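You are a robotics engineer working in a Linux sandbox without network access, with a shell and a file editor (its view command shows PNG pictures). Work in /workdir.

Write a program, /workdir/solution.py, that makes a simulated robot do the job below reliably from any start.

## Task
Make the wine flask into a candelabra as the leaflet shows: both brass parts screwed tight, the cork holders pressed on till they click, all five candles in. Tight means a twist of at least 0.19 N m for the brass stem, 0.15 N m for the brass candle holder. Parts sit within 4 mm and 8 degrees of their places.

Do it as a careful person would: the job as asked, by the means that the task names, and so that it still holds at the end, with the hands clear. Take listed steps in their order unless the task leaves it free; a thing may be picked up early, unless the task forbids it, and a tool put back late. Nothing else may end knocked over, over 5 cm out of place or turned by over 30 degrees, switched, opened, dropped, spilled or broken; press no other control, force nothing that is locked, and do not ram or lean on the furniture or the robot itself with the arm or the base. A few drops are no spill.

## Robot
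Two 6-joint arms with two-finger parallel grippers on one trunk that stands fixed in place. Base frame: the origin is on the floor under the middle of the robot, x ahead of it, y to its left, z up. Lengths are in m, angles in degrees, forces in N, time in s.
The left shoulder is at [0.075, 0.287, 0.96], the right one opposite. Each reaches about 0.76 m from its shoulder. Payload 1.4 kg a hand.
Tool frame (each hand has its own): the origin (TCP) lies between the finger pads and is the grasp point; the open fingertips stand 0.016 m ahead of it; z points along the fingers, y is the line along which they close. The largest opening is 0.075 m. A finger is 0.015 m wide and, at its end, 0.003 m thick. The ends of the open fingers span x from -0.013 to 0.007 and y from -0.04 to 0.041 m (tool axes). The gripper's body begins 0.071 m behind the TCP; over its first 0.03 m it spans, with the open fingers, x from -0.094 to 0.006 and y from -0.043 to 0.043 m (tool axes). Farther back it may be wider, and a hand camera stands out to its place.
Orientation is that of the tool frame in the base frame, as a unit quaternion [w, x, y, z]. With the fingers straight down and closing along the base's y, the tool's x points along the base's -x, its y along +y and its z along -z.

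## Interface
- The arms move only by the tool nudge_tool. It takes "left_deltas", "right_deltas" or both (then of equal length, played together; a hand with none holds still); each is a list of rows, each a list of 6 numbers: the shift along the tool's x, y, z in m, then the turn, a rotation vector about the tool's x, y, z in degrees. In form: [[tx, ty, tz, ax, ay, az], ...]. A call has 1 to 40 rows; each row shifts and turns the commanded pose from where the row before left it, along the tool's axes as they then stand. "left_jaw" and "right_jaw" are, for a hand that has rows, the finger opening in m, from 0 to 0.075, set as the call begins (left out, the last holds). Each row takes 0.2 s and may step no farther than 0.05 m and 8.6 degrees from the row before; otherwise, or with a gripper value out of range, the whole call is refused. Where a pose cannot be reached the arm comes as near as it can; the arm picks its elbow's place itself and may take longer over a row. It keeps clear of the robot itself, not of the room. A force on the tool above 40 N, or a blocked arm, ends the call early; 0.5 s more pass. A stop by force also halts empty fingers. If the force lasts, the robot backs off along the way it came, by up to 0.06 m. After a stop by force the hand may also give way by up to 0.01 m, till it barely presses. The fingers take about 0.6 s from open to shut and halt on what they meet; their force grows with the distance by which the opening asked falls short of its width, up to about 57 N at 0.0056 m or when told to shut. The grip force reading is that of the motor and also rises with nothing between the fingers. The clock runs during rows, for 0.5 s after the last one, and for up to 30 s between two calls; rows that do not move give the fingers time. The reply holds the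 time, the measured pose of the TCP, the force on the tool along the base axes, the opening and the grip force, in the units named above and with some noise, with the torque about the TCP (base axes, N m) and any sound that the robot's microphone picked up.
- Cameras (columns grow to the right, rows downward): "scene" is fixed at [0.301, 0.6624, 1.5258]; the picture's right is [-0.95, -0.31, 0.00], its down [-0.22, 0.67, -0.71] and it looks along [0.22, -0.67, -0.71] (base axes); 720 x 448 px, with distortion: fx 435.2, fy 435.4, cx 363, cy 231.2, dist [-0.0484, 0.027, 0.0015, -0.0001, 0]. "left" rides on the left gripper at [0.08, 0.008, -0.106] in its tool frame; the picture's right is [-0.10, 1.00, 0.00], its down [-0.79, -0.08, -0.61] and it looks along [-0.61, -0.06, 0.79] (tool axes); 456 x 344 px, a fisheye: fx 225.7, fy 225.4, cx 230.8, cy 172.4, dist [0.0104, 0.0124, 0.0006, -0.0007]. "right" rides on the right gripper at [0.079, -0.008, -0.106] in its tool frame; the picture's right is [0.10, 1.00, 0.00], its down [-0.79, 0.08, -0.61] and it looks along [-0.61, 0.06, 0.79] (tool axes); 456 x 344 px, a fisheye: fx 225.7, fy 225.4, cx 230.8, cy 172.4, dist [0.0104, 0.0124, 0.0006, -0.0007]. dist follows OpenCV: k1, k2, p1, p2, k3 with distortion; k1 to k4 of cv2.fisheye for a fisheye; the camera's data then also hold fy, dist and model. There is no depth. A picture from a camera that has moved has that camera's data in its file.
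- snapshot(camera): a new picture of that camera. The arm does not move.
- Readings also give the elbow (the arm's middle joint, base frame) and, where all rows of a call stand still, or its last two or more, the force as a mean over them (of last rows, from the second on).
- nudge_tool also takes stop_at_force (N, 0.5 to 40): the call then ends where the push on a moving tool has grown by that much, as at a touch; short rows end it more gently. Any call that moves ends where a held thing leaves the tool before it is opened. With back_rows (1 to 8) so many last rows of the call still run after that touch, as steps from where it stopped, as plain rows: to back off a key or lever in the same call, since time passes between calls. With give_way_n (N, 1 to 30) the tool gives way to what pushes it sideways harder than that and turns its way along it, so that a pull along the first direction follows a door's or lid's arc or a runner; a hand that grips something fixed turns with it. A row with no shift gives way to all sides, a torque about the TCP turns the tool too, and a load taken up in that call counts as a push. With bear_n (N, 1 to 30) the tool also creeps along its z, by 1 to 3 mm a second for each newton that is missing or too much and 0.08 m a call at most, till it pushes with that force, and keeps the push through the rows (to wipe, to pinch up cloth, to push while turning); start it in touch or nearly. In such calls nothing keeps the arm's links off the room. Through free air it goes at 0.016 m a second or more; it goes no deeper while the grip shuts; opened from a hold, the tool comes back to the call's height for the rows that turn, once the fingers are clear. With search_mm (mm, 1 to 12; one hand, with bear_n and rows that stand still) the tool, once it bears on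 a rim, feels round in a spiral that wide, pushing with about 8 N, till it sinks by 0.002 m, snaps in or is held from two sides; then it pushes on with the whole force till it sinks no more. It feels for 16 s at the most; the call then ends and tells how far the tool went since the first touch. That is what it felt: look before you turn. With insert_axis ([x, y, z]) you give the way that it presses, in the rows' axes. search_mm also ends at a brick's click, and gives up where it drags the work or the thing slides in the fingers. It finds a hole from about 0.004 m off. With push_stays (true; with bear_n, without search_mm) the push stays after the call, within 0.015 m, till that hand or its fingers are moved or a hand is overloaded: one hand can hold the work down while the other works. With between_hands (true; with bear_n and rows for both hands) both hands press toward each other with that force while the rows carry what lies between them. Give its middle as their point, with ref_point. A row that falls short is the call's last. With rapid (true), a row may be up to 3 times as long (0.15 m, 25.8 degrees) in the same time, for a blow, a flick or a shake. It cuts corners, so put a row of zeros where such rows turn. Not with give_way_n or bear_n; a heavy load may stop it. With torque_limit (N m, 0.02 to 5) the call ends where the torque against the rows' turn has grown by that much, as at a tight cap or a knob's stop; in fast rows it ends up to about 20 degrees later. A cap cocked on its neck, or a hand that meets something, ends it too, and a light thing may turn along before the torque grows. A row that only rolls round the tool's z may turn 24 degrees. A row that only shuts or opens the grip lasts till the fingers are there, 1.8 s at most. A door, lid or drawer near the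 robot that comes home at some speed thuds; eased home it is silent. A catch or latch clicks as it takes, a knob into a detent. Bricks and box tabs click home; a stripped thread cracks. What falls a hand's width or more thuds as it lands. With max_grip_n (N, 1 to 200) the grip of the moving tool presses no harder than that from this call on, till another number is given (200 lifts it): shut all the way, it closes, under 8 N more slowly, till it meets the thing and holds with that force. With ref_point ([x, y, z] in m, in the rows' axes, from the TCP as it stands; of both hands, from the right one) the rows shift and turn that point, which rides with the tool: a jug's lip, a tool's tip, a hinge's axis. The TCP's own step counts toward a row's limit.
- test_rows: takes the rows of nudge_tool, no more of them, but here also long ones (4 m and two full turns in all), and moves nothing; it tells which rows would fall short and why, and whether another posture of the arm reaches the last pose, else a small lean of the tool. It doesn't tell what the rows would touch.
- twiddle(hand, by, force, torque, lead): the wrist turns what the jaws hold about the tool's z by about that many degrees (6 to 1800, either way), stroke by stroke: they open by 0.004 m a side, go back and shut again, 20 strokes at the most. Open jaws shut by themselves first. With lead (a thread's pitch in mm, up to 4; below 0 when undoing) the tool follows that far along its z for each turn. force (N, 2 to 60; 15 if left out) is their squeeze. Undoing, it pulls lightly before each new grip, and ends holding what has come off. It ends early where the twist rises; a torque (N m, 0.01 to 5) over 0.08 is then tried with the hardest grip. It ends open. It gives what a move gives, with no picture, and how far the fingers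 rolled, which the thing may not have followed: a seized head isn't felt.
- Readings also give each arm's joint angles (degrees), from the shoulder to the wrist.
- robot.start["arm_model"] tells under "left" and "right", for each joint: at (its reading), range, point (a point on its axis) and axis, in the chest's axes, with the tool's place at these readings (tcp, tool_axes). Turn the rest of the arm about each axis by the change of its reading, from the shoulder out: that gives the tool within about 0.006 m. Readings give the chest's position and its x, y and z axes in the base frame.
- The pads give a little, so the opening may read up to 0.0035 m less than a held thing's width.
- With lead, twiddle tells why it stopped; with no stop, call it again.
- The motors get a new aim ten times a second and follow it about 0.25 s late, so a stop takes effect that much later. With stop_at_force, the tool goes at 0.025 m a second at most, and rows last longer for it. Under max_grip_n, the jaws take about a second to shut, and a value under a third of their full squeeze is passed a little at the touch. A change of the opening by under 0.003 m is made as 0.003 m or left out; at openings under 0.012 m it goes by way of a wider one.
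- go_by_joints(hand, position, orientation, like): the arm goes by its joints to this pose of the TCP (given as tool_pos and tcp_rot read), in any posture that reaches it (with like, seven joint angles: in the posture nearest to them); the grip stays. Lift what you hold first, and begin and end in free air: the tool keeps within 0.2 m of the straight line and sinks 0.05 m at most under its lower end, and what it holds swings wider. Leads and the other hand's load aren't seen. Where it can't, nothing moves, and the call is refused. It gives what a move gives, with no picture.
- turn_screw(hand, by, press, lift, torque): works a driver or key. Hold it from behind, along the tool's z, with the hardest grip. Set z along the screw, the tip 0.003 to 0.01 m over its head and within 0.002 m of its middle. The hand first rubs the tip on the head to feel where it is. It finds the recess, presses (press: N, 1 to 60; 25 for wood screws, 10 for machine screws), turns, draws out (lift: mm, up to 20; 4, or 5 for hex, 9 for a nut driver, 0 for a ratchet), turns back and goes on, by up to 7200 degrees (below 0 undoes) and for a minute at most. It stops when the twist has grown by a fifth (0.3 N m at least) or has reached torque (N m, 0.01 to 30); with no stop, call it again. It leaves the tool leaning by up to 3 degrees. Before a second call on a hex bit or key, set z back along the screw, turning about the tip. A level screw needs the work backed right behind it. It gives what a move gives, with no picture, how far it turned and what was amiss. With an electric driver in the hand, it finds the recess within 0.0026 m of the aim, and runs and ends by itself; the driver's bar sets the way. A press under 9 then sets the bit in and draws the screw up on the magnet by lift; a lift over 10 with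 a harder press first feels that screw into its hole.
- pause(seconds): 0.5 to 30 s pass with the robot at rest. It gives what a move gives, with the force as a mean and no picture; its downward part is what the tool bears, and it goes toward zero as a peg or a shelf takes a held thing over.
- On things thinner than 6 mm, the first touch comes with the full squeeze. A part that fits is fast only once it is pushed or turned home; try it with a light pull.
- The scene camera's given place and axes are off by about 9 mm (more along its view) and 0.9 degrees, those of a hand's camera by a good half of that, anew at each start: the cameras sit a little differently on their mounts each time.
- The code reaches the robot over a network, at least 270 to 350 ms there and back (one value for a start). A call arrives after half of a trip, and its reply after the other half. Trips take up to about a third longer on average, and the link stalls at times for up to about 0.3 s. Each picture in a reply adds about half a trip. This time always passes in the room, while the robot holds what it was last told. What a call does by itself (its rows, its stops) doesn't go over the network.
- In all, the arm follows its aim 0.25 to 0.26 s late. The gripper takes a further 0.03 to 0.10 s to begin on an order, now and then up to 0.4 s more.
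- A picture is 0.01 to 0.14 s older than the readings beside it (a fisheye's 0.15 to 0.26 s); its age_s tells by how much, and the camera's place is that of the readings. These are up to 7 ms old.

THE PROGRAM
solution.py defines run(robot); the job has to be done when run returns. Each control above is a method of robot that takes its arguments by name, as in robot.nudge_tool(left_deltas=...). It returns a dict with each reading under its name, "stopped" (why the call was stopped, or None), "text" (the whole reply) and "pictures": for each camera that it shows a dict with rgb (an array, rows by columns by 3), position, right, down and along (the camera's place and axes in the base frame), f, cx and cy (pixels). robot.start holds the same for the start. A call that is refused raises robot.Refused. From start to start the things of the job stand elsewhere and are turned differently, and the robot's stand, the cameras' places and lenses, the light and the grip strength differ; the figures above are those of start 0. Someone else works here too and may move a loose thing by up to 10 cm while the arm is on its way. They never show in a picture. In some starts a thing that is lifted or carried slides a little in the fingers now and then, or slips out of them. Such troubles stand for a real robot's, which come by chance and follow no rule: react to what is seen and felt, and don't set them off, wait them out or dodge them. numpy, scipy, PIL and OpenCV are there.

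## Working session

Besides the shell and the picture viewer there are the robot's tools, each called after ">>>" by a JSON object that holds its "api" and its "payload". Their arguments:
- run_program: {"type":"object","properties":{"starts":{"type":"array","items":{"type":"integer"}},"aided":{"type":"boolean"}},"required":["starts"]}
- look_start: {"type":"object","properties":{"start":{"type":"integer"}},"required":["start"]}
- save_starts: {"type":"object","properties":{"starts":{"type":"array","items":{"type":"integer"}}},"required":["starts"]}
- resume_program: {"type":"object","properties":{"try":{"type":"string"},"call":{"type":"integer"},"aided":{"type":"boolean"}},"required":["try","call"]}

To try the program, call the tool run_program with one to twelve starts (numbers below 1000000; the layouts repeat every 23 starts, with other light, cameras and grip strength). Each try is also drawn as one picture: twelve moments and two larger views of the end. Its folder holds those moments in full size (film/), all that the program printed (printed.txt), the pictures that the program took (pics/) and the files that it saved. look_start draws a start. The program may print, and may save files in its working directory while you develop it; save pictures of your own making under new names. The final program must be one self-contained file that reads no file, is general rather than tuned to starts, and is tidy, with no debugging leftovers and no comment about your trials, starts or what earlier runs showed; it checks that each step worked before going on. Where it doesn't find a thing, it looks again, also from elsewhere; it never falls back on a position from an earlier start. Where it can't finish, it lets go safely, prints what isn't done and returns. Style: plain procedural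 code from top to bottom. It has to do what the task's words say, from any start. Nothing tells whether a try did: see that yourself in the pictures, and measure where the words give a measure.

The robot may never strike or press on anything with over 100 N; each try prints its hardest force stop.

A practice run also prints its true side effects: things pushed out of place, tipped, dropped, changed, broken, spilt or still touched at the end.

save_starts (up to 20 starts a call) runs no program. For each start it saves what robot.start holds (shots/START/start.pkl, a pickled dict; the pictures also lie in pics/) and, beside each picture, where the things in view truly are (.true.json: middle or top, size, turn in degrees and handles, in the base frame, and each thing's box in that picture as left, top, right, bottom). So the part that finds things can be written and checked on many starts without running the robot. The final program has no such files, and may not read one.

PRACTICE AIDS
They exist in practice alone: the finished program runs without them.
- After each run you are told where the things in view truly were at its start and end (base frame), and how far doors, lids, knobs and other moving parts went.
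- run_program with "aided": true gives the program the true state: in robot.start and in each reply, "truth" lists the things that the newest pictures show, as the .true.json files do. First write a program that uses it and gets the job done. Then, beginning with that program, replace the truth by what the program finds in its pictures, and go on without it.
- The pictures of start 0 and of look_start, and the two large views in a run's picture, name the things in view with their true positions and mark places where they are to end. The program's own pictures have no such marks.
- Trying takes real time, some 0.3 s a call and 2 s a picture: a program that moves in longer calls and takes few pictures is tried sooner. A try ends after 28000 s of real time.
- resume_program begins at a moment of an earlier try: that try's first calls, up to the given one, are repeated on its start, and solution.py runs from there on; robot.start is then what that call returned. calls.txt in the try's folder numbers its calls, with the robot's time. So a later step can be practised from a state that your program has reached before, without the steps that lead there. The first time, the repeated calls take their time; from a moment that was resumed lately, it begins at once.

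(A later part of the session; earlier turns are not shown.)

```bash
cd /workdir && ls && python3 tools/lint.py; awk 'length>120 && !/say\(/' src/[a-y]*.py; wc -l src/*.py; cat b.sh; cat fin.py
```

```text
b.sh
exp
f.sh
fd.sh
fin.py
old
par
pics
py
rp.sh
runs
shots
solution.py
src
st.sh
start0
tools
v
unused top: []
play shadows {'rest'}
tap shadows {'rest'}
wiggle shadows {'rest'}
lathe UNDEFINED {'x', 'rims', 'sign'}
loft UNDEFINED {'sign'}
seed shadows {'DICE'}
note unused {'picture'}
run UNDEFINED {'slim', 'call', 'wrapped'}
single keys ['_tcp_rot', '_tool_pos', '_opening', '_deltas', 'short', '_jaw', 'down', 'along', 'f', 'fy', 'cx', 'cy', 'dist', 'surplus', 'search', 'fetch', 'pitch', 'put', 'shift', 'site', 'from', 'bring', 'screw', 'cross', 'STEP', 'TOSS', 'truth', 'RESULT', 'seed', 'rb', 'Trouble', 'While', 'REFUSED', 'left_', 'right_', 'chest', 'TEXT', 'nudge_tool', 'pause', 'test_rows', 'twiddle', 'go_by_joints', 'real', 'cpu', 'w', 'period', 'roll', 'point', 'like', 'orientation', 'default', 'force', 'max_grip_n', 'endpoint', 'stout', 'initial', 'borderMode', 'full_matrices', 'reverse', 'indices', 'return_predecessors', 'across', 'sink', 'ghosts', 'goal', 'precision', 'suppress', 'linewidth', 'legacy', 'extra', 'Refused', 'arm', 'call']
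   146 src/a_kin.py
   217 src/b_motion.py
   117 src/c_shapes.py
   155 src/d_scene.py
   234 src/e_vision.py
   298 src/f_survey.py
   276 src/g_plan.py
   291 src/h_task.py
   396 src/i_mount.py
   147 src/j_job.py
   119 src/z_dev.py
  2396 total
#!/bin/bash
# development build; optional arguments: folder:call ... to resume from
cd /workdir; cat src/[a-y]_*.py $EXTRA src/z_dev.py > solution.py
if [ -n "$1" ]; then python3 - "$@" <<'P' >> solution.py
import sys
print('_RESUME =',[(a.split(':')[0],*map(int,a.split(':')[1:])) for a in sys.argv[1:]])
P
fi
[ -n "$LIMIT" ] && echo "_LIMIT = $LIMIT" >> solution.py
python3 -B -c "import solution"
# builds the harness-free program
import glob,re,ast
s=''.join(open(f).read() for f in sorted(glob.glob('/workdir/src/[a-y]_*.py')))
s=re.sub(r'^ *(say|note|keep)\(.*\n','',s,flags=re.M)
def sub(a,b):
    global s;assert s.count(a)==1,a;s=s.replace(a,b)
sub(""" change=change,\n""","\n")
sub("""    if not resume(robot):
        begin_arms(robot)
        begin_scene(robot.start['pictures'])
        JOB['steps'] = list(STEPS)
    steps = JOB['steps']
""","""    begin_arms(robot)
    begin_scene(robot.start['pictures'])
    steps = list(STEPS)
""")
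s=re.sub(r'\n+(?=# -----)','\n\n\n',s).rstrip()+'\n'
ast.parse(s);open('/workdir/solution.py','w').write(s)
print(s.count('\n'),'lines; long:',[i+1 for i,l in enumerate(s.split('\n')) if len(l)>120])
```

```bash
cd /workdir && diff -u old/src048 src --exclude=__pycache__ | head -900
```

```text
diff -u '--exclude=__pycache__' old/src048/c_shapes.py src/c_shapes.py
--- old/src048/c_shapes.py	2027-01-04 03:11:31.927238925 +0000
+++ src/c_shapes.py	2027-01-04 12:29:01.010039887 +0000
@@ -89,6 +89,7 @@
 PEG = 86.0
 WOODEN = ('dark', 'pale')
 CANDLES = ('red', 'white')
+DISCS = ('pan', 'dish')
 SLOTS = np.arange(-2, 3) * 36.0
 BRASS = (33, 0.48, 0.1), (75, 1, 9)
 WOOD = (28, 0.3, 0.35), (58, 0.68, 9)
diff -u '--exclude=__pycache__' old/src048/d_scene.py src/d_scene.py
--- old/src048/d_scene.py	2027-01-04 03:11:31.927222775 +0000
+++ src/d_scene.py	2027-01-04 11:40:00.820256700 +0000
@@ -8,7 +8,8 @@
 
 
 def begin_scene(pictures):
-    JOB.update(spread=np.diag(np.tile(np.r_[ERROR_SPREAD, PLAY], 2) ** 2), fallen=set(), unseen=np.ones(GRID.shape[:2]))
+    JOB['spread'] = variance(np.tile(np.r_[ERROR_SPREAD, PLAY], 2))
+    JOB.update(fallen=set(), unseen=np.ones(GRID.shape[:2]), glimpses=[])
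     for number, hand in enumerate(HANDS):
         arm, picture = ARM[hand], pictures[hand]
         arm.update(at=slice(29 * number, 29 * number + 29), errors=np.r_[ERROR_MEAN, np.zeros(6)], looked=joints(hand))
@@ -73,6 +74,10 @@
     return spot(thing, thing['form']['middle'])
 
 
+def tilt(thing):
+    return between(pose(thing)[1][:, 2], UP)
+
+
 def every(*kinds):
     return [thing for thing in THINGS if thing['kind'] in kinds]
 
diff -u '--exclude=__pycache__' old/src048/e_vision.py src/e_vision.py
--- old/src048/e_vision.py	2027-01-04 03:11:31.927269375 +0000
+++ src/e_vision.py	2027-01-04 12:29:01.010234987 +0000
@@ -216,7 +216,8 @@
             fit = dict(other, upset=True)
     fit['good'] = fit['score'] > least + 0.05 * fit['upset'] and fit['surprise'] < 30
     if thing['parent'] is None and focus is None:
-        fit['good'] &= fit['colour'] > 0.2 + 0.1 * fit['upset'] and fit['shown'] > 0.4
+        mirrors_table = thing['kind'] in DISCS and abs(thing['R'][2, 2]) < 0.5
+        fit['good'] &= fit['shown'] > 0.4 and (mirrors_table or fit['colour'] > 0.2 + 0.1 * fit['upset'])
     if fit['good']:
         if fit['upset']:
             loosen(of or thing, upset)
diff -u '--exclude=__pycache__' old/src048/f_survey.py src/f_survey.py
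--- old/src048/f_survey.py	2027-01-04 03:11:31.927252455 +0000
+++ src/f_survey.py	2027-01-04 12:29:01.009591586 +0000
@@ -9,6 +9,7 @@
 TABLE_LILAC = (235, 0.14, 0.4), (285, 0.4, 9)
 PAPER = (-60, 0, 0.4), (300, 0.13, 9)
 ON_ITS_ROD = spin(1, 104)                   # the stem when it lies on its cap's edge and the end of its rod
+PROPPED = np.array([0, 0, 4, 7, 7, 0])      # how a part that leans on another may be off
 CELL = 5
 GRID = np.stack(np.mgrid[100:950:CELL, -660:650:CELL, TABLE:TABLE + 1], -1)[:, :, 0]
 
@@ -62,18 +63,22 @@
     return cv2.erode(cv2.resize(np.uint8(clear), picture['tone'].shape[1::-1]), np.ones((3, 3))) > 0
 
 
+def rest(kind, centre, R):
+    """The pose in which a part that is turned thus, with its middle over this point, touches the table."""
+    centres, halves, radii = np.split(SHAPES[kind]['bounds'], [3, 6], 1)
+    lowest = (centres @ R[2] - halves @ abs(R[2]) - radii[:, 0] * norm(R[2, :2])).min()
+    return np.r_[(centre - R @ SHAPES[kind]['middle'])[:2], TABLE - lowest], R
+
+
 def settle(kind, centre, R):
-    """The nearest pose in which a part with its middle over this point rests on the table."""
-    form = SHAPES[kind]
+    """The nearest pose in which a part rests on the table alone."""
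     if abs(R[2, 2]) > 0.7:
         R = turn_onto(R[:, 2], np.sign(R[2, 2]) * UP) @ R
     elif kind in WOODEN:
         R = turn_onto(R[:, 1], np.sign(R[2, 1]) * UP) @ R
     else:
         R = spin(2, heading(R[:, 2])) @ (ON_ITS_ROD if kind == 'stem' and R[2, 2] < -0.12 else spin(1, 90))
-    centres, halves, radii = np.split(form['bounds'], [3, 6], 1)
-    lowest = (centres @ R[2] - halves @ abs(R[2]) - radii[:, 0] * norm(R[2, :2])).min()
-    return np.r_[(centre - R @ form['middle'])[:2], TABLE - lowest], R
+    return rest(kind, centre, R)
 
 
 def resting(kind, points, fallen):
@@ -88,18 +93,27 @@
             ways += list(spin(2, np.arange(0, 360, 20)) @ lying)
     elif fallen and kind in WOODEN:
         ways += list(ways[0] @ spin(0, [-90, 90]))
-    if fallen and kind in ('pan', 'dish', 'holder', 'cork', 'dark', 'pale'):
+    if fallen and kind in ('holder', 'cork', *DISCS, *WOODEN):
         ways.append(ways[0] @ spin(0, 180))
     return [settle(kind, points.mean(0) + R @ (form['middle'] - form['core'].mean(0)), R) for R in ways]
 
 
+def propped(kind, p, R):
+    """The poses near a resting one in which one side of a part is propped up on another part."""
+    form = SHAPES[kind]
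+    for side in level(heading(R[:, 0] if kind in WOODEN else R[:, 2]) + np.arange(0, 360, 90)):
+        angle = min(20, np.degrees(16 / np.ptp(form['skin'] @ R.T @ side)))
+        yield rest(kind, p + R @ form['middle'], turn(angle * np.cross(side, UP)) @ R)
+
+
 def likeness(fit):
     """Ranks a fit. A part that is upside down hides its hollow, so its outline fits more easily."""
-    return fit['shown'] > 0.7 and fit['score'] + 0.2 * fit['colour'] - 0.15 * (fit['R'][2, 2] < -0.7)
+    return fit['shown'] > 0.7 and fit['score'] + 0.2 * fit['colour'] - 0.12 * (fit['R'][2, 2] < -0.7)
 
 
 def candidates(picture, kind, clear):
-    """Fits of one kind of part to the patches of its colour that the table surrounds."""
+    """Fits of one kind of part to the patches of its colour that the table surrounds.
+    Even a poor fit is noted as a glimpse, for a closer look should such a part be missing."""
     form, solids, eye = SHAPES[kind], blockers(picture['hand']), pose(picture['camera'])[0]
     alike = coloured(picture, form['colour'])
     patches = cv2.morphologyEx(np.uint8(alike & clear), cv2.MORPH_OPEN, np.ones((2, 2)))
@@ -112,16 +126,73 @@
         if len(points) < 25 or not 0.4 < extent < 3.5 or norm(points.mean(0) - eye) > min(560, 3 * (eye[2] - TABLE)):
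             continue
         fits = [match(picture, form, p, R, spread, solids) for p, R in resting(kind, points, kind in JOB['fallen'])]
-        fit = dict(max(fits, key=likeness), kind=kind)
+        fits = sorted([dict(fit, kind=kind, leaning=False) for fit in fits], key=likeness, reverse=True)
+        for flat in fits[:2] if kind in JOB['fallen'] else ():
+            for p, R in propped(kind, flat['p'], flat['R']) if flat['score'] > 0.25 else ():
+                fit = match(picture, form, p, R, spread + variance(PROPPED), solids)
+                fits.append(dict(fit, kind=kind, leaning=True))
+        fit = max(fits, key=lambda fit: likeness(fit) - 0.05 * fit['leaning'])
         note(picture, None, fit)
+        if fit['score'] > 0.4 and fit['colour'] > 0.5:
+            JOB['glimpses'].append((kind, fit['p'] + fit['R'] @ form['middle'], fit['score']))
         if fit['shown'] > 0.7 and fit['score'] > 0.58 - 0.1 * (kind == 'dish') and fit['colour'] > 0.5:
             hull = cv2.fillConvexPoly(np.zeros_like(patches), cv2.convexHull(np.int32(fit['pixels'])), 1)
             ring = cv2.dilate(hull, np.ones((13, 13))) > cv2.dilate(hull, np.ones((7, 7)))
+            if kind in JOB['fallen'] and clear[ring].mean() > 0.2:
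+                ring &= clear
             if bare(picture)[ring].mean() > 0.35 + (alike & ~hull.astype(bool))[ring].mean():
                 yield fit
 
 
-def confirm(thing, fit):
+def sample(picture, thing, layer, points):
+    """What a layer of the picture holds at these points of a thing; not a number where something is in the way."""
+    eye, (p, R) = pose(picture['camera']), pose(thing)
+    points = p + points @ R.T
+    clear = in_sight(picture, eye, points, blockers(picture['hand'], thing))
+    values = cv2.remap(np.float32(layer), np.float32(project(picture, eye, points)), None, cv2.INTER_LINEAR)
+    return np.where(clear, values, np.nan)
+
+
+def right_way_round(picture, thing, swapped):
+    """How clearly a part lies as is thought, and not at the swapped pose. A candle shows it by its point, an arm by
+    its pegs, a holder by the wide socket in its top, and a pan or dish by its plain underside."""
+    kind, form, (p, R) = thing['kind'], thing['form'], pose(thing)
+    if kind in CANDLES:
+        spread, solids = variance([4, 4, 2, 2, 2, 2]), blockers(picture['hand'], thing)
+        known, other = (likeness(match(picture, form, *way, spread, solids)) for way in ((p, R), swapped))
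+        return known - other if known and other else 0
+    if kind in WOODEN:
+        pegs = [[(side * (PEG + x), 0, z) for side in (-1, 1) for x in range(-6, 7)] for z in (22, -8)]
+        brass = sample(picture, thing, coloured(picture, BRASS) - 0.5 * bare(picture), np.array(pegs))
+        return 0.5 * np.nan_to_num(brass[0] - brass[1]).mean()
+    facing = unit(pose(picture['camera'])[0] - middle(thing)) @ R[:, 2]
+    radii = form['size'][0] * np.linspace(0.15, 0.39, 4) if kind in DISCS else [1.2, 5.3, 9.8]
+    rings = np.multiply.outer(radii, FACETS) + (facing > 0) * form['size'] * UP
+    tones = sample(picture, thing, np.log(picture['tone'].mean(2)), rings)
+    if abs(facing) < 0.35 or np.isnan(tones).any():
+        return 0
+    if kind in DISCS:
+        return facing * min(0.2, np.percentile(abs(np.diff(tones, axis=0)).max(0), 75) - 0.16)
+    hole, ring, rim = abs(tones - np.median(tones[2])).mean(1)
+    return facing * np.clip(ring - rim - 0.3 * max(hole - rim, 0.4), -0.2, 0.2)
+
+
+def turned_round(picture, thing):
+    """A part that has fallen may lie either way round. Sets right what is known of it, and tells if that was needed."""
+    kind, form, (p, R) = thing['kind'], thing['form'], pose(thing)
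+    if 'agreement' not in thing or kind not in JOB['fallen'] - {'flask', 'stem', 'bead'}:
+        return False
+    swapped = rest(kind, p + R[:, 2] * (2 * form['core'].mean(0) - form['middle'])[2], R @ spin(0, 180))
+    thing['agreement'] += right_way_round(picture, thing, swapped) / norm(pose(picture['camera'])[0] - p) ** 2
+    say('  ENDS', kind, middle(thing).round(), tilt(thing), norm(pose(picture['camera'])[0] - p).round(), float(right_way_round(picture, thing, swapped)), thing['agreement'] < 0)
+    if thing['agreement'] >= 0:
+        return False
+    thing.update(p=swapped[0], R=swapped[1], agreement=-thing['agreement'])
+    loosen(thing, 3 * ON_TABLE)
+    return True
+
+
+def confirm(picture, thing, fit):
     """Keeps count of how well a thing was seen, and tells parts of one shape apart by their tint."""
     thing['belief'] = min(thing['belief'] + fit['score'], 2 + fit['score'])
     for kinds, (weights, limit) in TWINS.items():
@@ -129,6 +200,7 @@
             thing['tints'].append(np.median(fit['tints'] @ weights))
             thing['kind'] = kinds[int(np.mean(thing['tints']) > limit)]
             thing['form'] = SHAPES[thing['kind']]
+    turned_round(picture, thing)
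 
 
 def discover(picture):
@@ -141,11 +213,14 @@
         for fit in sorted(fits, key=lambda fit: 0.01 * fit['surprise'] - fit['score'] - 0.3 * fit['colour']):
             kind, form = fit['kind'], SHAPES[fit['kind']]
             ray = fit['p'] + fit['R'] @ form['middle'] - eye
-            p, R = settle(kind, eye, fit['R'])
+            p, R = (rest if fit['leaning'] else settle)(kind, eye, fit['R'])
             p[:2] += ray[:2] * (p + R @ form['middle'] - eye)[2] / ray[2]
-            if clearance(p + form['core'] @ R.T, THINGS).min() < 1:
+            overlap = np.mean(clearance(p + form['core'] @ R.T, THINGS) < 1)
+            if overlap > 0.4 * (kind in JOB['fallen']):
                 continue
-            thing = add(kind, None, p, R, ON_TABLE * 5)
+            thing = add(kind, None, p, R, 5 * ON_TABLE + PROPPED * (fit['leaning'] or overlap > 0))
+            if JOB['fallen']:
+                thing['agreement'] = 0
             J = sensitivity(picture['camera'], p) * (ON_TABLE > 0.1)[:, None]
             J[:, thing['at']] += np.eye(6)
             JOB['spread'][thing['at']] = J @ JOB['spread']
@@ -154,7 +229,7 @@
                 add('red', thing, [x, 0, 5], np.eye(3), [0.5, 0.5, 0.3, 1, 1, 0])
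             fit = track(picture, thing, least=0.45)
             if fit['good']:
-                confirm(thing, fit)
+                confirm(picture, thing, fit)
             else:
                 forget(thing)
 
@@ -188,7 +263,7 @@
         track(picture, ARM[hand]['fingers'], least=0.45)
     for thing, fit in take_bearings(picture):
         if fit['good']:
-            confirm(thing, fit)
+            confirm(picture, thing, fit)
         elif fit['shown'] > 0.5 and thing['kind'] in ('flask', 'rack') and mounted('flask'):
             find_again(picture, thing)
         elif fit['shown'] > 0.8 and fit['score'] < 0.45:
diff -u '--exclude=__pycache__' old/src048/g_plan.py src/g_plan.py
--- old/src048/g_plan.py	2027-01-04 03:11:31.927293075 +0000
+++ src/g_plan.py	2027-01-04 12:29:01.012265308 +0000
@@ -1,6 +1,7 @@
 # ---------------------------------------------------------------- planning ways, views and grasps
 
 CAMERA_TILT = 37.7
+NEAR = 170                                  # the least distance from which a camera watches
 LIFT = 50
 BODY = ([0, 0, 830], [190, 410, 45]), ([-100, 0, 1200], [90, 130, 400])     # middle and half size of stand and trunk
 LINKS = np.array([(0, 70), (0.33, 55), (0.66, 55), (1, 75), (1.25, 80),     # balls along the chain's points
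@@ -137,18 +138,17 @@
         travel(hand, p, attitude(0, 20))
 
 
-def viewpoint(hand, target, slopes, across=np.zeros(3), sink=0):
-    """The cost and the pose of the best view of a point: near, clear, not through the fingers, across a direction,
-    and with room for the other hand to sink that far."""
-    distance, swing, slope, aside, above = DICE.uniform([170, -80, slopes[0], -25, 12],
+def viewpoint(hand, target, slopes, away=NEAR, across=np.zeros(3), sink=0):
+    """The cost and the pose of the best view of a point: about that far away, clear, not through the fingers,
+    across a direction, and with room for the other hand to sink that far."""
+    distance, swing, slope, aside, above = DICE.uniform([NEAR, -80, slopes[0], -25, 12],
                                                         [360, 80, slopes[1], 25, 28], (900, 5)).T
     swing += heading(target - SHOULDER[hand])
     sight = attitude(swing, 90 - slope)[..., 2]
     R = attitude(swing + aside, 90 - slope - CAMERA_TILT + above)
     p = target - distance[:, None] * sight - R @ ARM[hand]['camera']['p']
-    margin = aim(hand, p, R)[1]
-    cost = np.where(margin > 4, distance / 80 + 3 * (sight @ across) ** 2 + (aside / 50) ** 2, np.inf)
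-    ok = np.isfinite(cost)
+    ok = aim(hand, p, R)[1] > 4
+    cost = np.where(ok, abs(distance - away) / 80 + 3 * (sight @ across) ** 2 + (aside / 50) ** 2, np.inf)
     gap = np.min([gaps(hand, aim(hand, p[ok] + rise * UP, R[ok])[0], ARM[hand]['opening']) for rise in {0, sink}], 0)
     view = room(target - sight[ok, None] * np.arange(45, 170, 12)[:, None], THINGS, OTHER[hand]).min(1)
     cost[ok] += np.where(gap > 18, 20 / gap.clip(1), np.inf) + 12 / (view.clip(0) + 3)
@@ -180,7 +180,11 @@
     ways = [(-27 * wooden, height, 0, pitch, 0, min(2, ((pitch - 37) / 20) ** 2) + 1.5 * (pitch < 0))
             for height in heights for pitch in range(-110, 146, 5)]
     if wooden:
-        ways += [(-PEG, 23, yaw, pitch, 0, 8) for yaw in range(0, 360, 15) for pitch in (0, 15, 30, 45, 55)]
+        ways += [(-27, 5, 0, pitch, 0, 6) for pitch in range(150, 231, 10)]
+        for yaw in range(0, 360, 15):
+            ways += [(-PEG, 23, yaw, pitch, 0, 8) for pitch in (0, 15, 30, 45, 55)]
+            ways += [(-27, 7, yaw, 90 + skew, roll, 6 + abs(skew)) for roll in (-90, 90) for skew in (-28, 0, 28)]
+        ways += [(-PEG, 27, yaw, pitch, 0, 8) for yaw in (-90, 90) for pitch in range(-70, 71, 5)]
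     elif kind == 'stem':
         ways += [(-12, 11, 0, 90, roll, 6) for roll in (-90, 90)]
     elif kind not in ('flask', *CANDLES):
diff -u '--exclude=__pycache__' old/src048/h_task.py src/h_task.py
--- old/src048/h_task.py	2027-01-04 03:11:31.927311865 +0000
+++ src/h_task.py	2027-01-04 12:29:01.012851819 +0000
@@ -22,16 +22,29 @@
     JOB['surveyed'] = True
 
 
-def look_at(target):
+def look_at(target, slopes=(45, 85), *view):
     """Studies a spot of the table from above, with whichever hand sees it better."""
-    hand = face(HANDS, target + 15 * UP, (45, 85))
+    hand = face(HANDS, target + 15 * UP, slopes, *view)
     if hand:
         study(photograph(hand))
         park(hand)
 
 
+def likeliest_place(kinds):
+    """Where to look next for these kinds of things: where one was glimpsed, or into the least seen corner."""
+    possible = (JOB['inside'] > 15) & (JOB['leaflet'] > 10) & (JOB['clutter'] > 10)
+    possible &= (GRID[..., 0] < 790) & (abs(GRID[..., 1] + 40) < 560)
+    vacant = possible & (clearance(GRID, THINGS) > 12)
+    chance = cv2.GaussianBlur(vacant * JOB['unseen'] * (1.1 - JOB['bare']), (0, 0), 8) * vacant
+    for kind, point, score in JOB['glimpses']:
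+        if kind in kinds and clearance(point[None], every(kind) if kind in JOB['fallen'] else THINGS)[0] > 20:
+            near = np.exp(-(norm((GRID - point)[..., :2]) / 15) ** 2)
+            chance = np.maximum(chance, 100 * (score - 0.38) * near * possible * JOB['unseen'])
+    return GRID.reshape(-1, 3)[chance.argmax()]
+
+
 def search(kinds, views):
-    """Looks into the least seen corners till all things of these kinds are known."""
+    """Looks around till all things of these kinds are known, from farther away for the long ones."""
     for _ in range(views):
         for kind, count in KIT.items():
             ranked = sorted(every(kind), key=lambda thing: -thing['belief'] - 9 * thing['mounted'])
@@ -39,19 +52,24 @@
                 say('surplus', kind, middle(thing))
                 forget(thing)
                 JOB['unseen'] += norm(GRID - middle(thing)) < 60
-        if all(len(every(kind)) == KIT[kind] for kind in kinds):
+        missing = [kind for kind in kinds if len(every(kind)) < KIT[kind]]
+        if not missing:
             return
-        wanted = (JOB['inside'] > 15) & (JOB['leaflet'] > 10) & (JOB['clutter'] > 10) & (clearance(GRID, THINGS) > 12)
-        wanted = wanted * (GRID[..., 0] < 790) * (abs(GRID[..., 1] + 40) < 560) * JOB['unseen'] * (1.1 - JOB['bare'])
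-        target = GRID.reshape(-1, 3)[(cv2.GaussianBlur(wanted, (0, 0), 8) * (wanted > 0)).argmax()]
-        say('search', [k for k in kinds if len(every(k)) != KIT[k]], target)
+        target = likeliest_place(missing)
+        say('search', missing, target)
         JOB['unseen'] *= np.where(norm(GRID - target) < 70, 0.4, 1)
-        look_at(target)
+        look_at(target, (45, 85), NEAR + 0.65 * max(SHAPES[kind]['size'].max() for kind in missing))
+
+
+def examine(thing):
+    """Takes a close look at a part that has fallen, toward one of its ends if it lies on its side."""
+    look_at(middle(thing), (35, 55), NEAR + 0.5 * thing['form']['size'].max(), 2 * np.cross(thing['R'][:, 2], UP))
+    thing['examined'] = True
 
 
 def mislay(thing):
     """Gives up what was known of a thing, so that it is searched for anew, first of all nearby."""
-    JOB['unseen'] = 0.03 + np.exp(-(norm((GRID - middle(thing))[..., :2]) / 150) ** 2)
+    JOB.update(unseen=0.03 + np.exp(-(norm((GRID - middle(thing))[..., :2]) / 150) ** 2), glimpses=[])
     forget(thing)
 
 
@@ -90,8 +108,11 @@
         picture, expected = photograph(hand), middle(thing)
         track(picture, ARM[hand]['fingers'], least=0.45)
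         take_bearings(picture, thing)
-        if not track(picture, thing, least=0.42, upset=8 * ON_TABLE)['good'] and heights[0] > 10:
+        fit = track(picture, thing, least=0.42, upset=8 * ON_TABLE)
+        if heights[0] > 10 and fit['shown'] > 0.45 and not fit['good']:
             lose(thing, 'is not where it was')
+        if heights[0] > 10 and turned_round(picture, thing):
+            raise RuntimeError('the %s lies the other way round' % NAMES[thing['kind']])
         p, R = spot(thing, grasp[0]), pose(thing)[1] @ grasp[1]
         say('  at', heights[0], (tool(hand)[0] - p).round(1), 'moved', (middle(thing) - expected).round(1))
         if norm(middle(thing) - expected) < 5:
@@ -108,6 +129,9 @@
         lose(thing, 'was not caught')
     thing['lay'] = pose(thing)[1]
     hang(thing, hand, np.zeros(6))
+    if thing['kind'] in WOODEN and abs(thing['R'][1, 2]) > 0.7:     # the fingers square an arm that is taken askew
+        squared = turn_onto(thing['R'][:, 2], np.sign(thing['R'][1, 2]) * np.eye(3)[1])
+        thing.update(p=PINCH + squared @ (thing['p'] - PINCH), R=squared @ thing['R'])
     loosen(thing, about_pinch(thing, IN_FINGERS))
     thing['p'][1] -= (thing['p'] + thing['R'] @ (grasp[0] + grasp[1] @ PINCH))[1]
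     ARM[hand].update(held=thing, load=weight * UP)
@@ -165,15 +189,33 @@
         lose(thing, 'is not where it was put')
 
 
-def shift(thing, goal, ghosts):
-    """Moves a part to a free place, if it can to one from which it can be taken to its goal."""
+def loose_parts():
+    return [thing for thing in THINGS if thing['parent'] is None and thing['kind'] not in ('flask', 'rack')]
+
+
+def hindrance(thing):
+    """The nearest loose part that can be taken away, if it is loose parts that bar the way to this one."""
+    near = sorted((clearance(middle(thing)[None], [other])[0], other['number'], other) for other in loose_parts())
+    near = [other for distance, _, other in near if distance < 80]
+    if options(thing['kind'], *pose(thing), LIFT, others(thing, *near)).min() < picks(thing).min() == np.inf:
+        return next((other for other in near if picks(other).min() < np.inf), None)
+    return None
+
+
+def shift(thing, ghosts, goal=np.zeros((1, 1, 1))):
+    """Moves a part to a free place, if it can to one from which it can be taken to its goal or to a better place.
+    A wooden arm that has to be turned over is let go tilted, and falls the rest of the way."""
     kind, here, plans = thing['kind'], picks(thing), []
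-    for p, R in free_places(thing, ghosts, 40):
+    for p, R in free_places(thing, ghosts, 90) if np.isfinite(here.min()) else ():
         there = options(kind, p, R, LIFT, others(thing) + ghosts)
-        cost, hand, grasp = best_grasp(kind, here, there)
         onward = best_grasp(kind, there + grasps(kind)[2], goal)[0]
-        onward = min(onward, 45 - 5 * R[2, 2] - np.isfinite(there).any(2).sum() / 20)
-        plans.append((cost + 2 * onward + norm(p - middle(thing)) / 300, len(plans), hand, grasp, p, R))
+        prospect = min(onward, 70 - 5 * R[2, 2] - np.isfinite(there).any(2).sum() / 20)
+        if kind in WOODEN and tilt(thing) > 45 and abs(R[2, 2]) > 0.7:
+            p, R = rest(kind, p, R @ spin(0, 23))
+            there = options(kind, p, R, LIFT, others(thing) + ghosts)
+        goal = np.minimum(goal, there + onward + 5)
+        cost, hand, grasp = best_grasp(kind, here, there)
+        plans.append((cost + 2 * prospect + norm(p - middle(thing)) / 300, len(plans), hand, grasp, p, R))
         if len(plans) > 11 and min(plans)[0] < 25:
             break
     if not plans or np.isinf(min(plans)[0]):
@@ -194,10 +236,6 @@
     return dict(form=form, parent=None, p=p, R=np.eye(3))
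 
 
-def loose_parts():
-    return [thing for thing in THINGS if thing['parent'] is None and thing['kind'] not in ('flask', 'rack')]
-
-
 def in_the_way(flask, site):
     way = np.linspace(flask['p'], site, 12)
     return [thing for thing in loose_parts() + every('rack')
@@ -221,7 +259,7 @@
     ghosts = [ghost(CROWN, site)] + [ghost(flask['form'], p) for p in np.linspace(flask['p'], site, 5)]
     for thing in sorted(loose_parts(), key=lambda thing: picks(thing).min()):
         if thing in in_the_way(flask, site) or picks(thing, ghosts).min() > picks(thing).min() + 2.5:
-            shift(thing, np.zeros((1, 1, 1)), ghosts)
+            shift(thing, ghosts)
 
 
 def set_flask():
@@ -229,7 +267,7 @@
         survey()
     if not every('flask'):
         raise RuntimeError('the flask was not found')
-    search(KIT, 4)
+    search(KIT, 10)
     flask = every('flask')[0]
     site = choose_site(flask)
     say('site', site, 'from', flask['p'].round())
diff -u '--exclude=__pycache__' old/src048/i_mount.py src/i_mount.py
--- old/src048/i_mount.py	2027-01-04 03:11:31.927330595 +0000
+++ src/i_mount.py	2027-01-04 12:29:01.011345197 +0000
@@ -18,6 +18,9 @@
     for count in range(1, 6):
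         if len(every(kind)) < KIT[kind]:
             search([kind], 12 if len(every(kind)) == len(mounted(kind)) else 2)
+        for thing in every(kind):
+            if kind in JOB['fallen'] and 'agreement' in thing and not thing.get('examined'):
+                examine(thing)
         parts = [thing for thing in every(kind) if not thing['mounted']]
         if not parts:
             raise RuntimeError('no %s was found' % NAMES[kind])
@@ -30,7 +33,11 @@
             say('bring', kind, cost)
             fetch(thing, hand, grasp)
             return thing
-        shift(min(parts, key=lambda thing: picks(thing).min()), goal, [])
+        thing = min(parts, key=lambda thing: picks(thing).min())
+        if other := hindrance(thing):
+            shift(other, [ghost(SHAPES['flask'], middle(thing) - 50 * UP)])
+        else:
+            shift(thing, [], goal)
     raise RuntimeError('no way was found to bring the %s' % NAMES[kind])
 
 
@@ -69,7 +76,7 @@
 def watch(hand, target, sink, sideways):
     """Takes a hand to where its camera sees the other hand's work, from the side or more from the front."""
     closing = tool(OTHER[hand])[1][:, 1]
-    face([hand], target, (5, 25), np.cross(closing, UP) if sideways else 1.3 * closing, sink)
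+    face([hand], target, (5, 25), NEAR, np.cross(closing, UP) if sideways else 1.3 * closing, sink)
 
 
 def line_up(thing, base, seat, entry, symmetry, bias):
@@ -196,10 +203,6 @@
         raise RuntimeError('the cork holder does not click on')
 
 
-def tilt(thing):
-    return between(pose(thing)[1][:, 2], UP)
-
-
 def sits(thing, hand):
     """Tells whether a hand's camera shows a part on its seat."""
     picture, seat = photograph(hand), thing['p']
diff -u '--exclude=__pycache__' old/src048/j_job.py src/j_job.py
--- old/src048/j_job.py	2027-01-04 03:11:31.927348775 +0000
+++ src/j_job.py	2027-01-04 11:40:54.605804021 +0000
@@ -96,7 +96,7 @@
 
 def attempt(action, *arguments):
     """Does a step. When something goes wrong, it clears the hands, looks again and starts the step anew."""
-    for count in range(7):
+    for count in range(9):
         JOB['setbacks'] = count
         try:
             for thing in every('flask', 'rack') if count else ():
```

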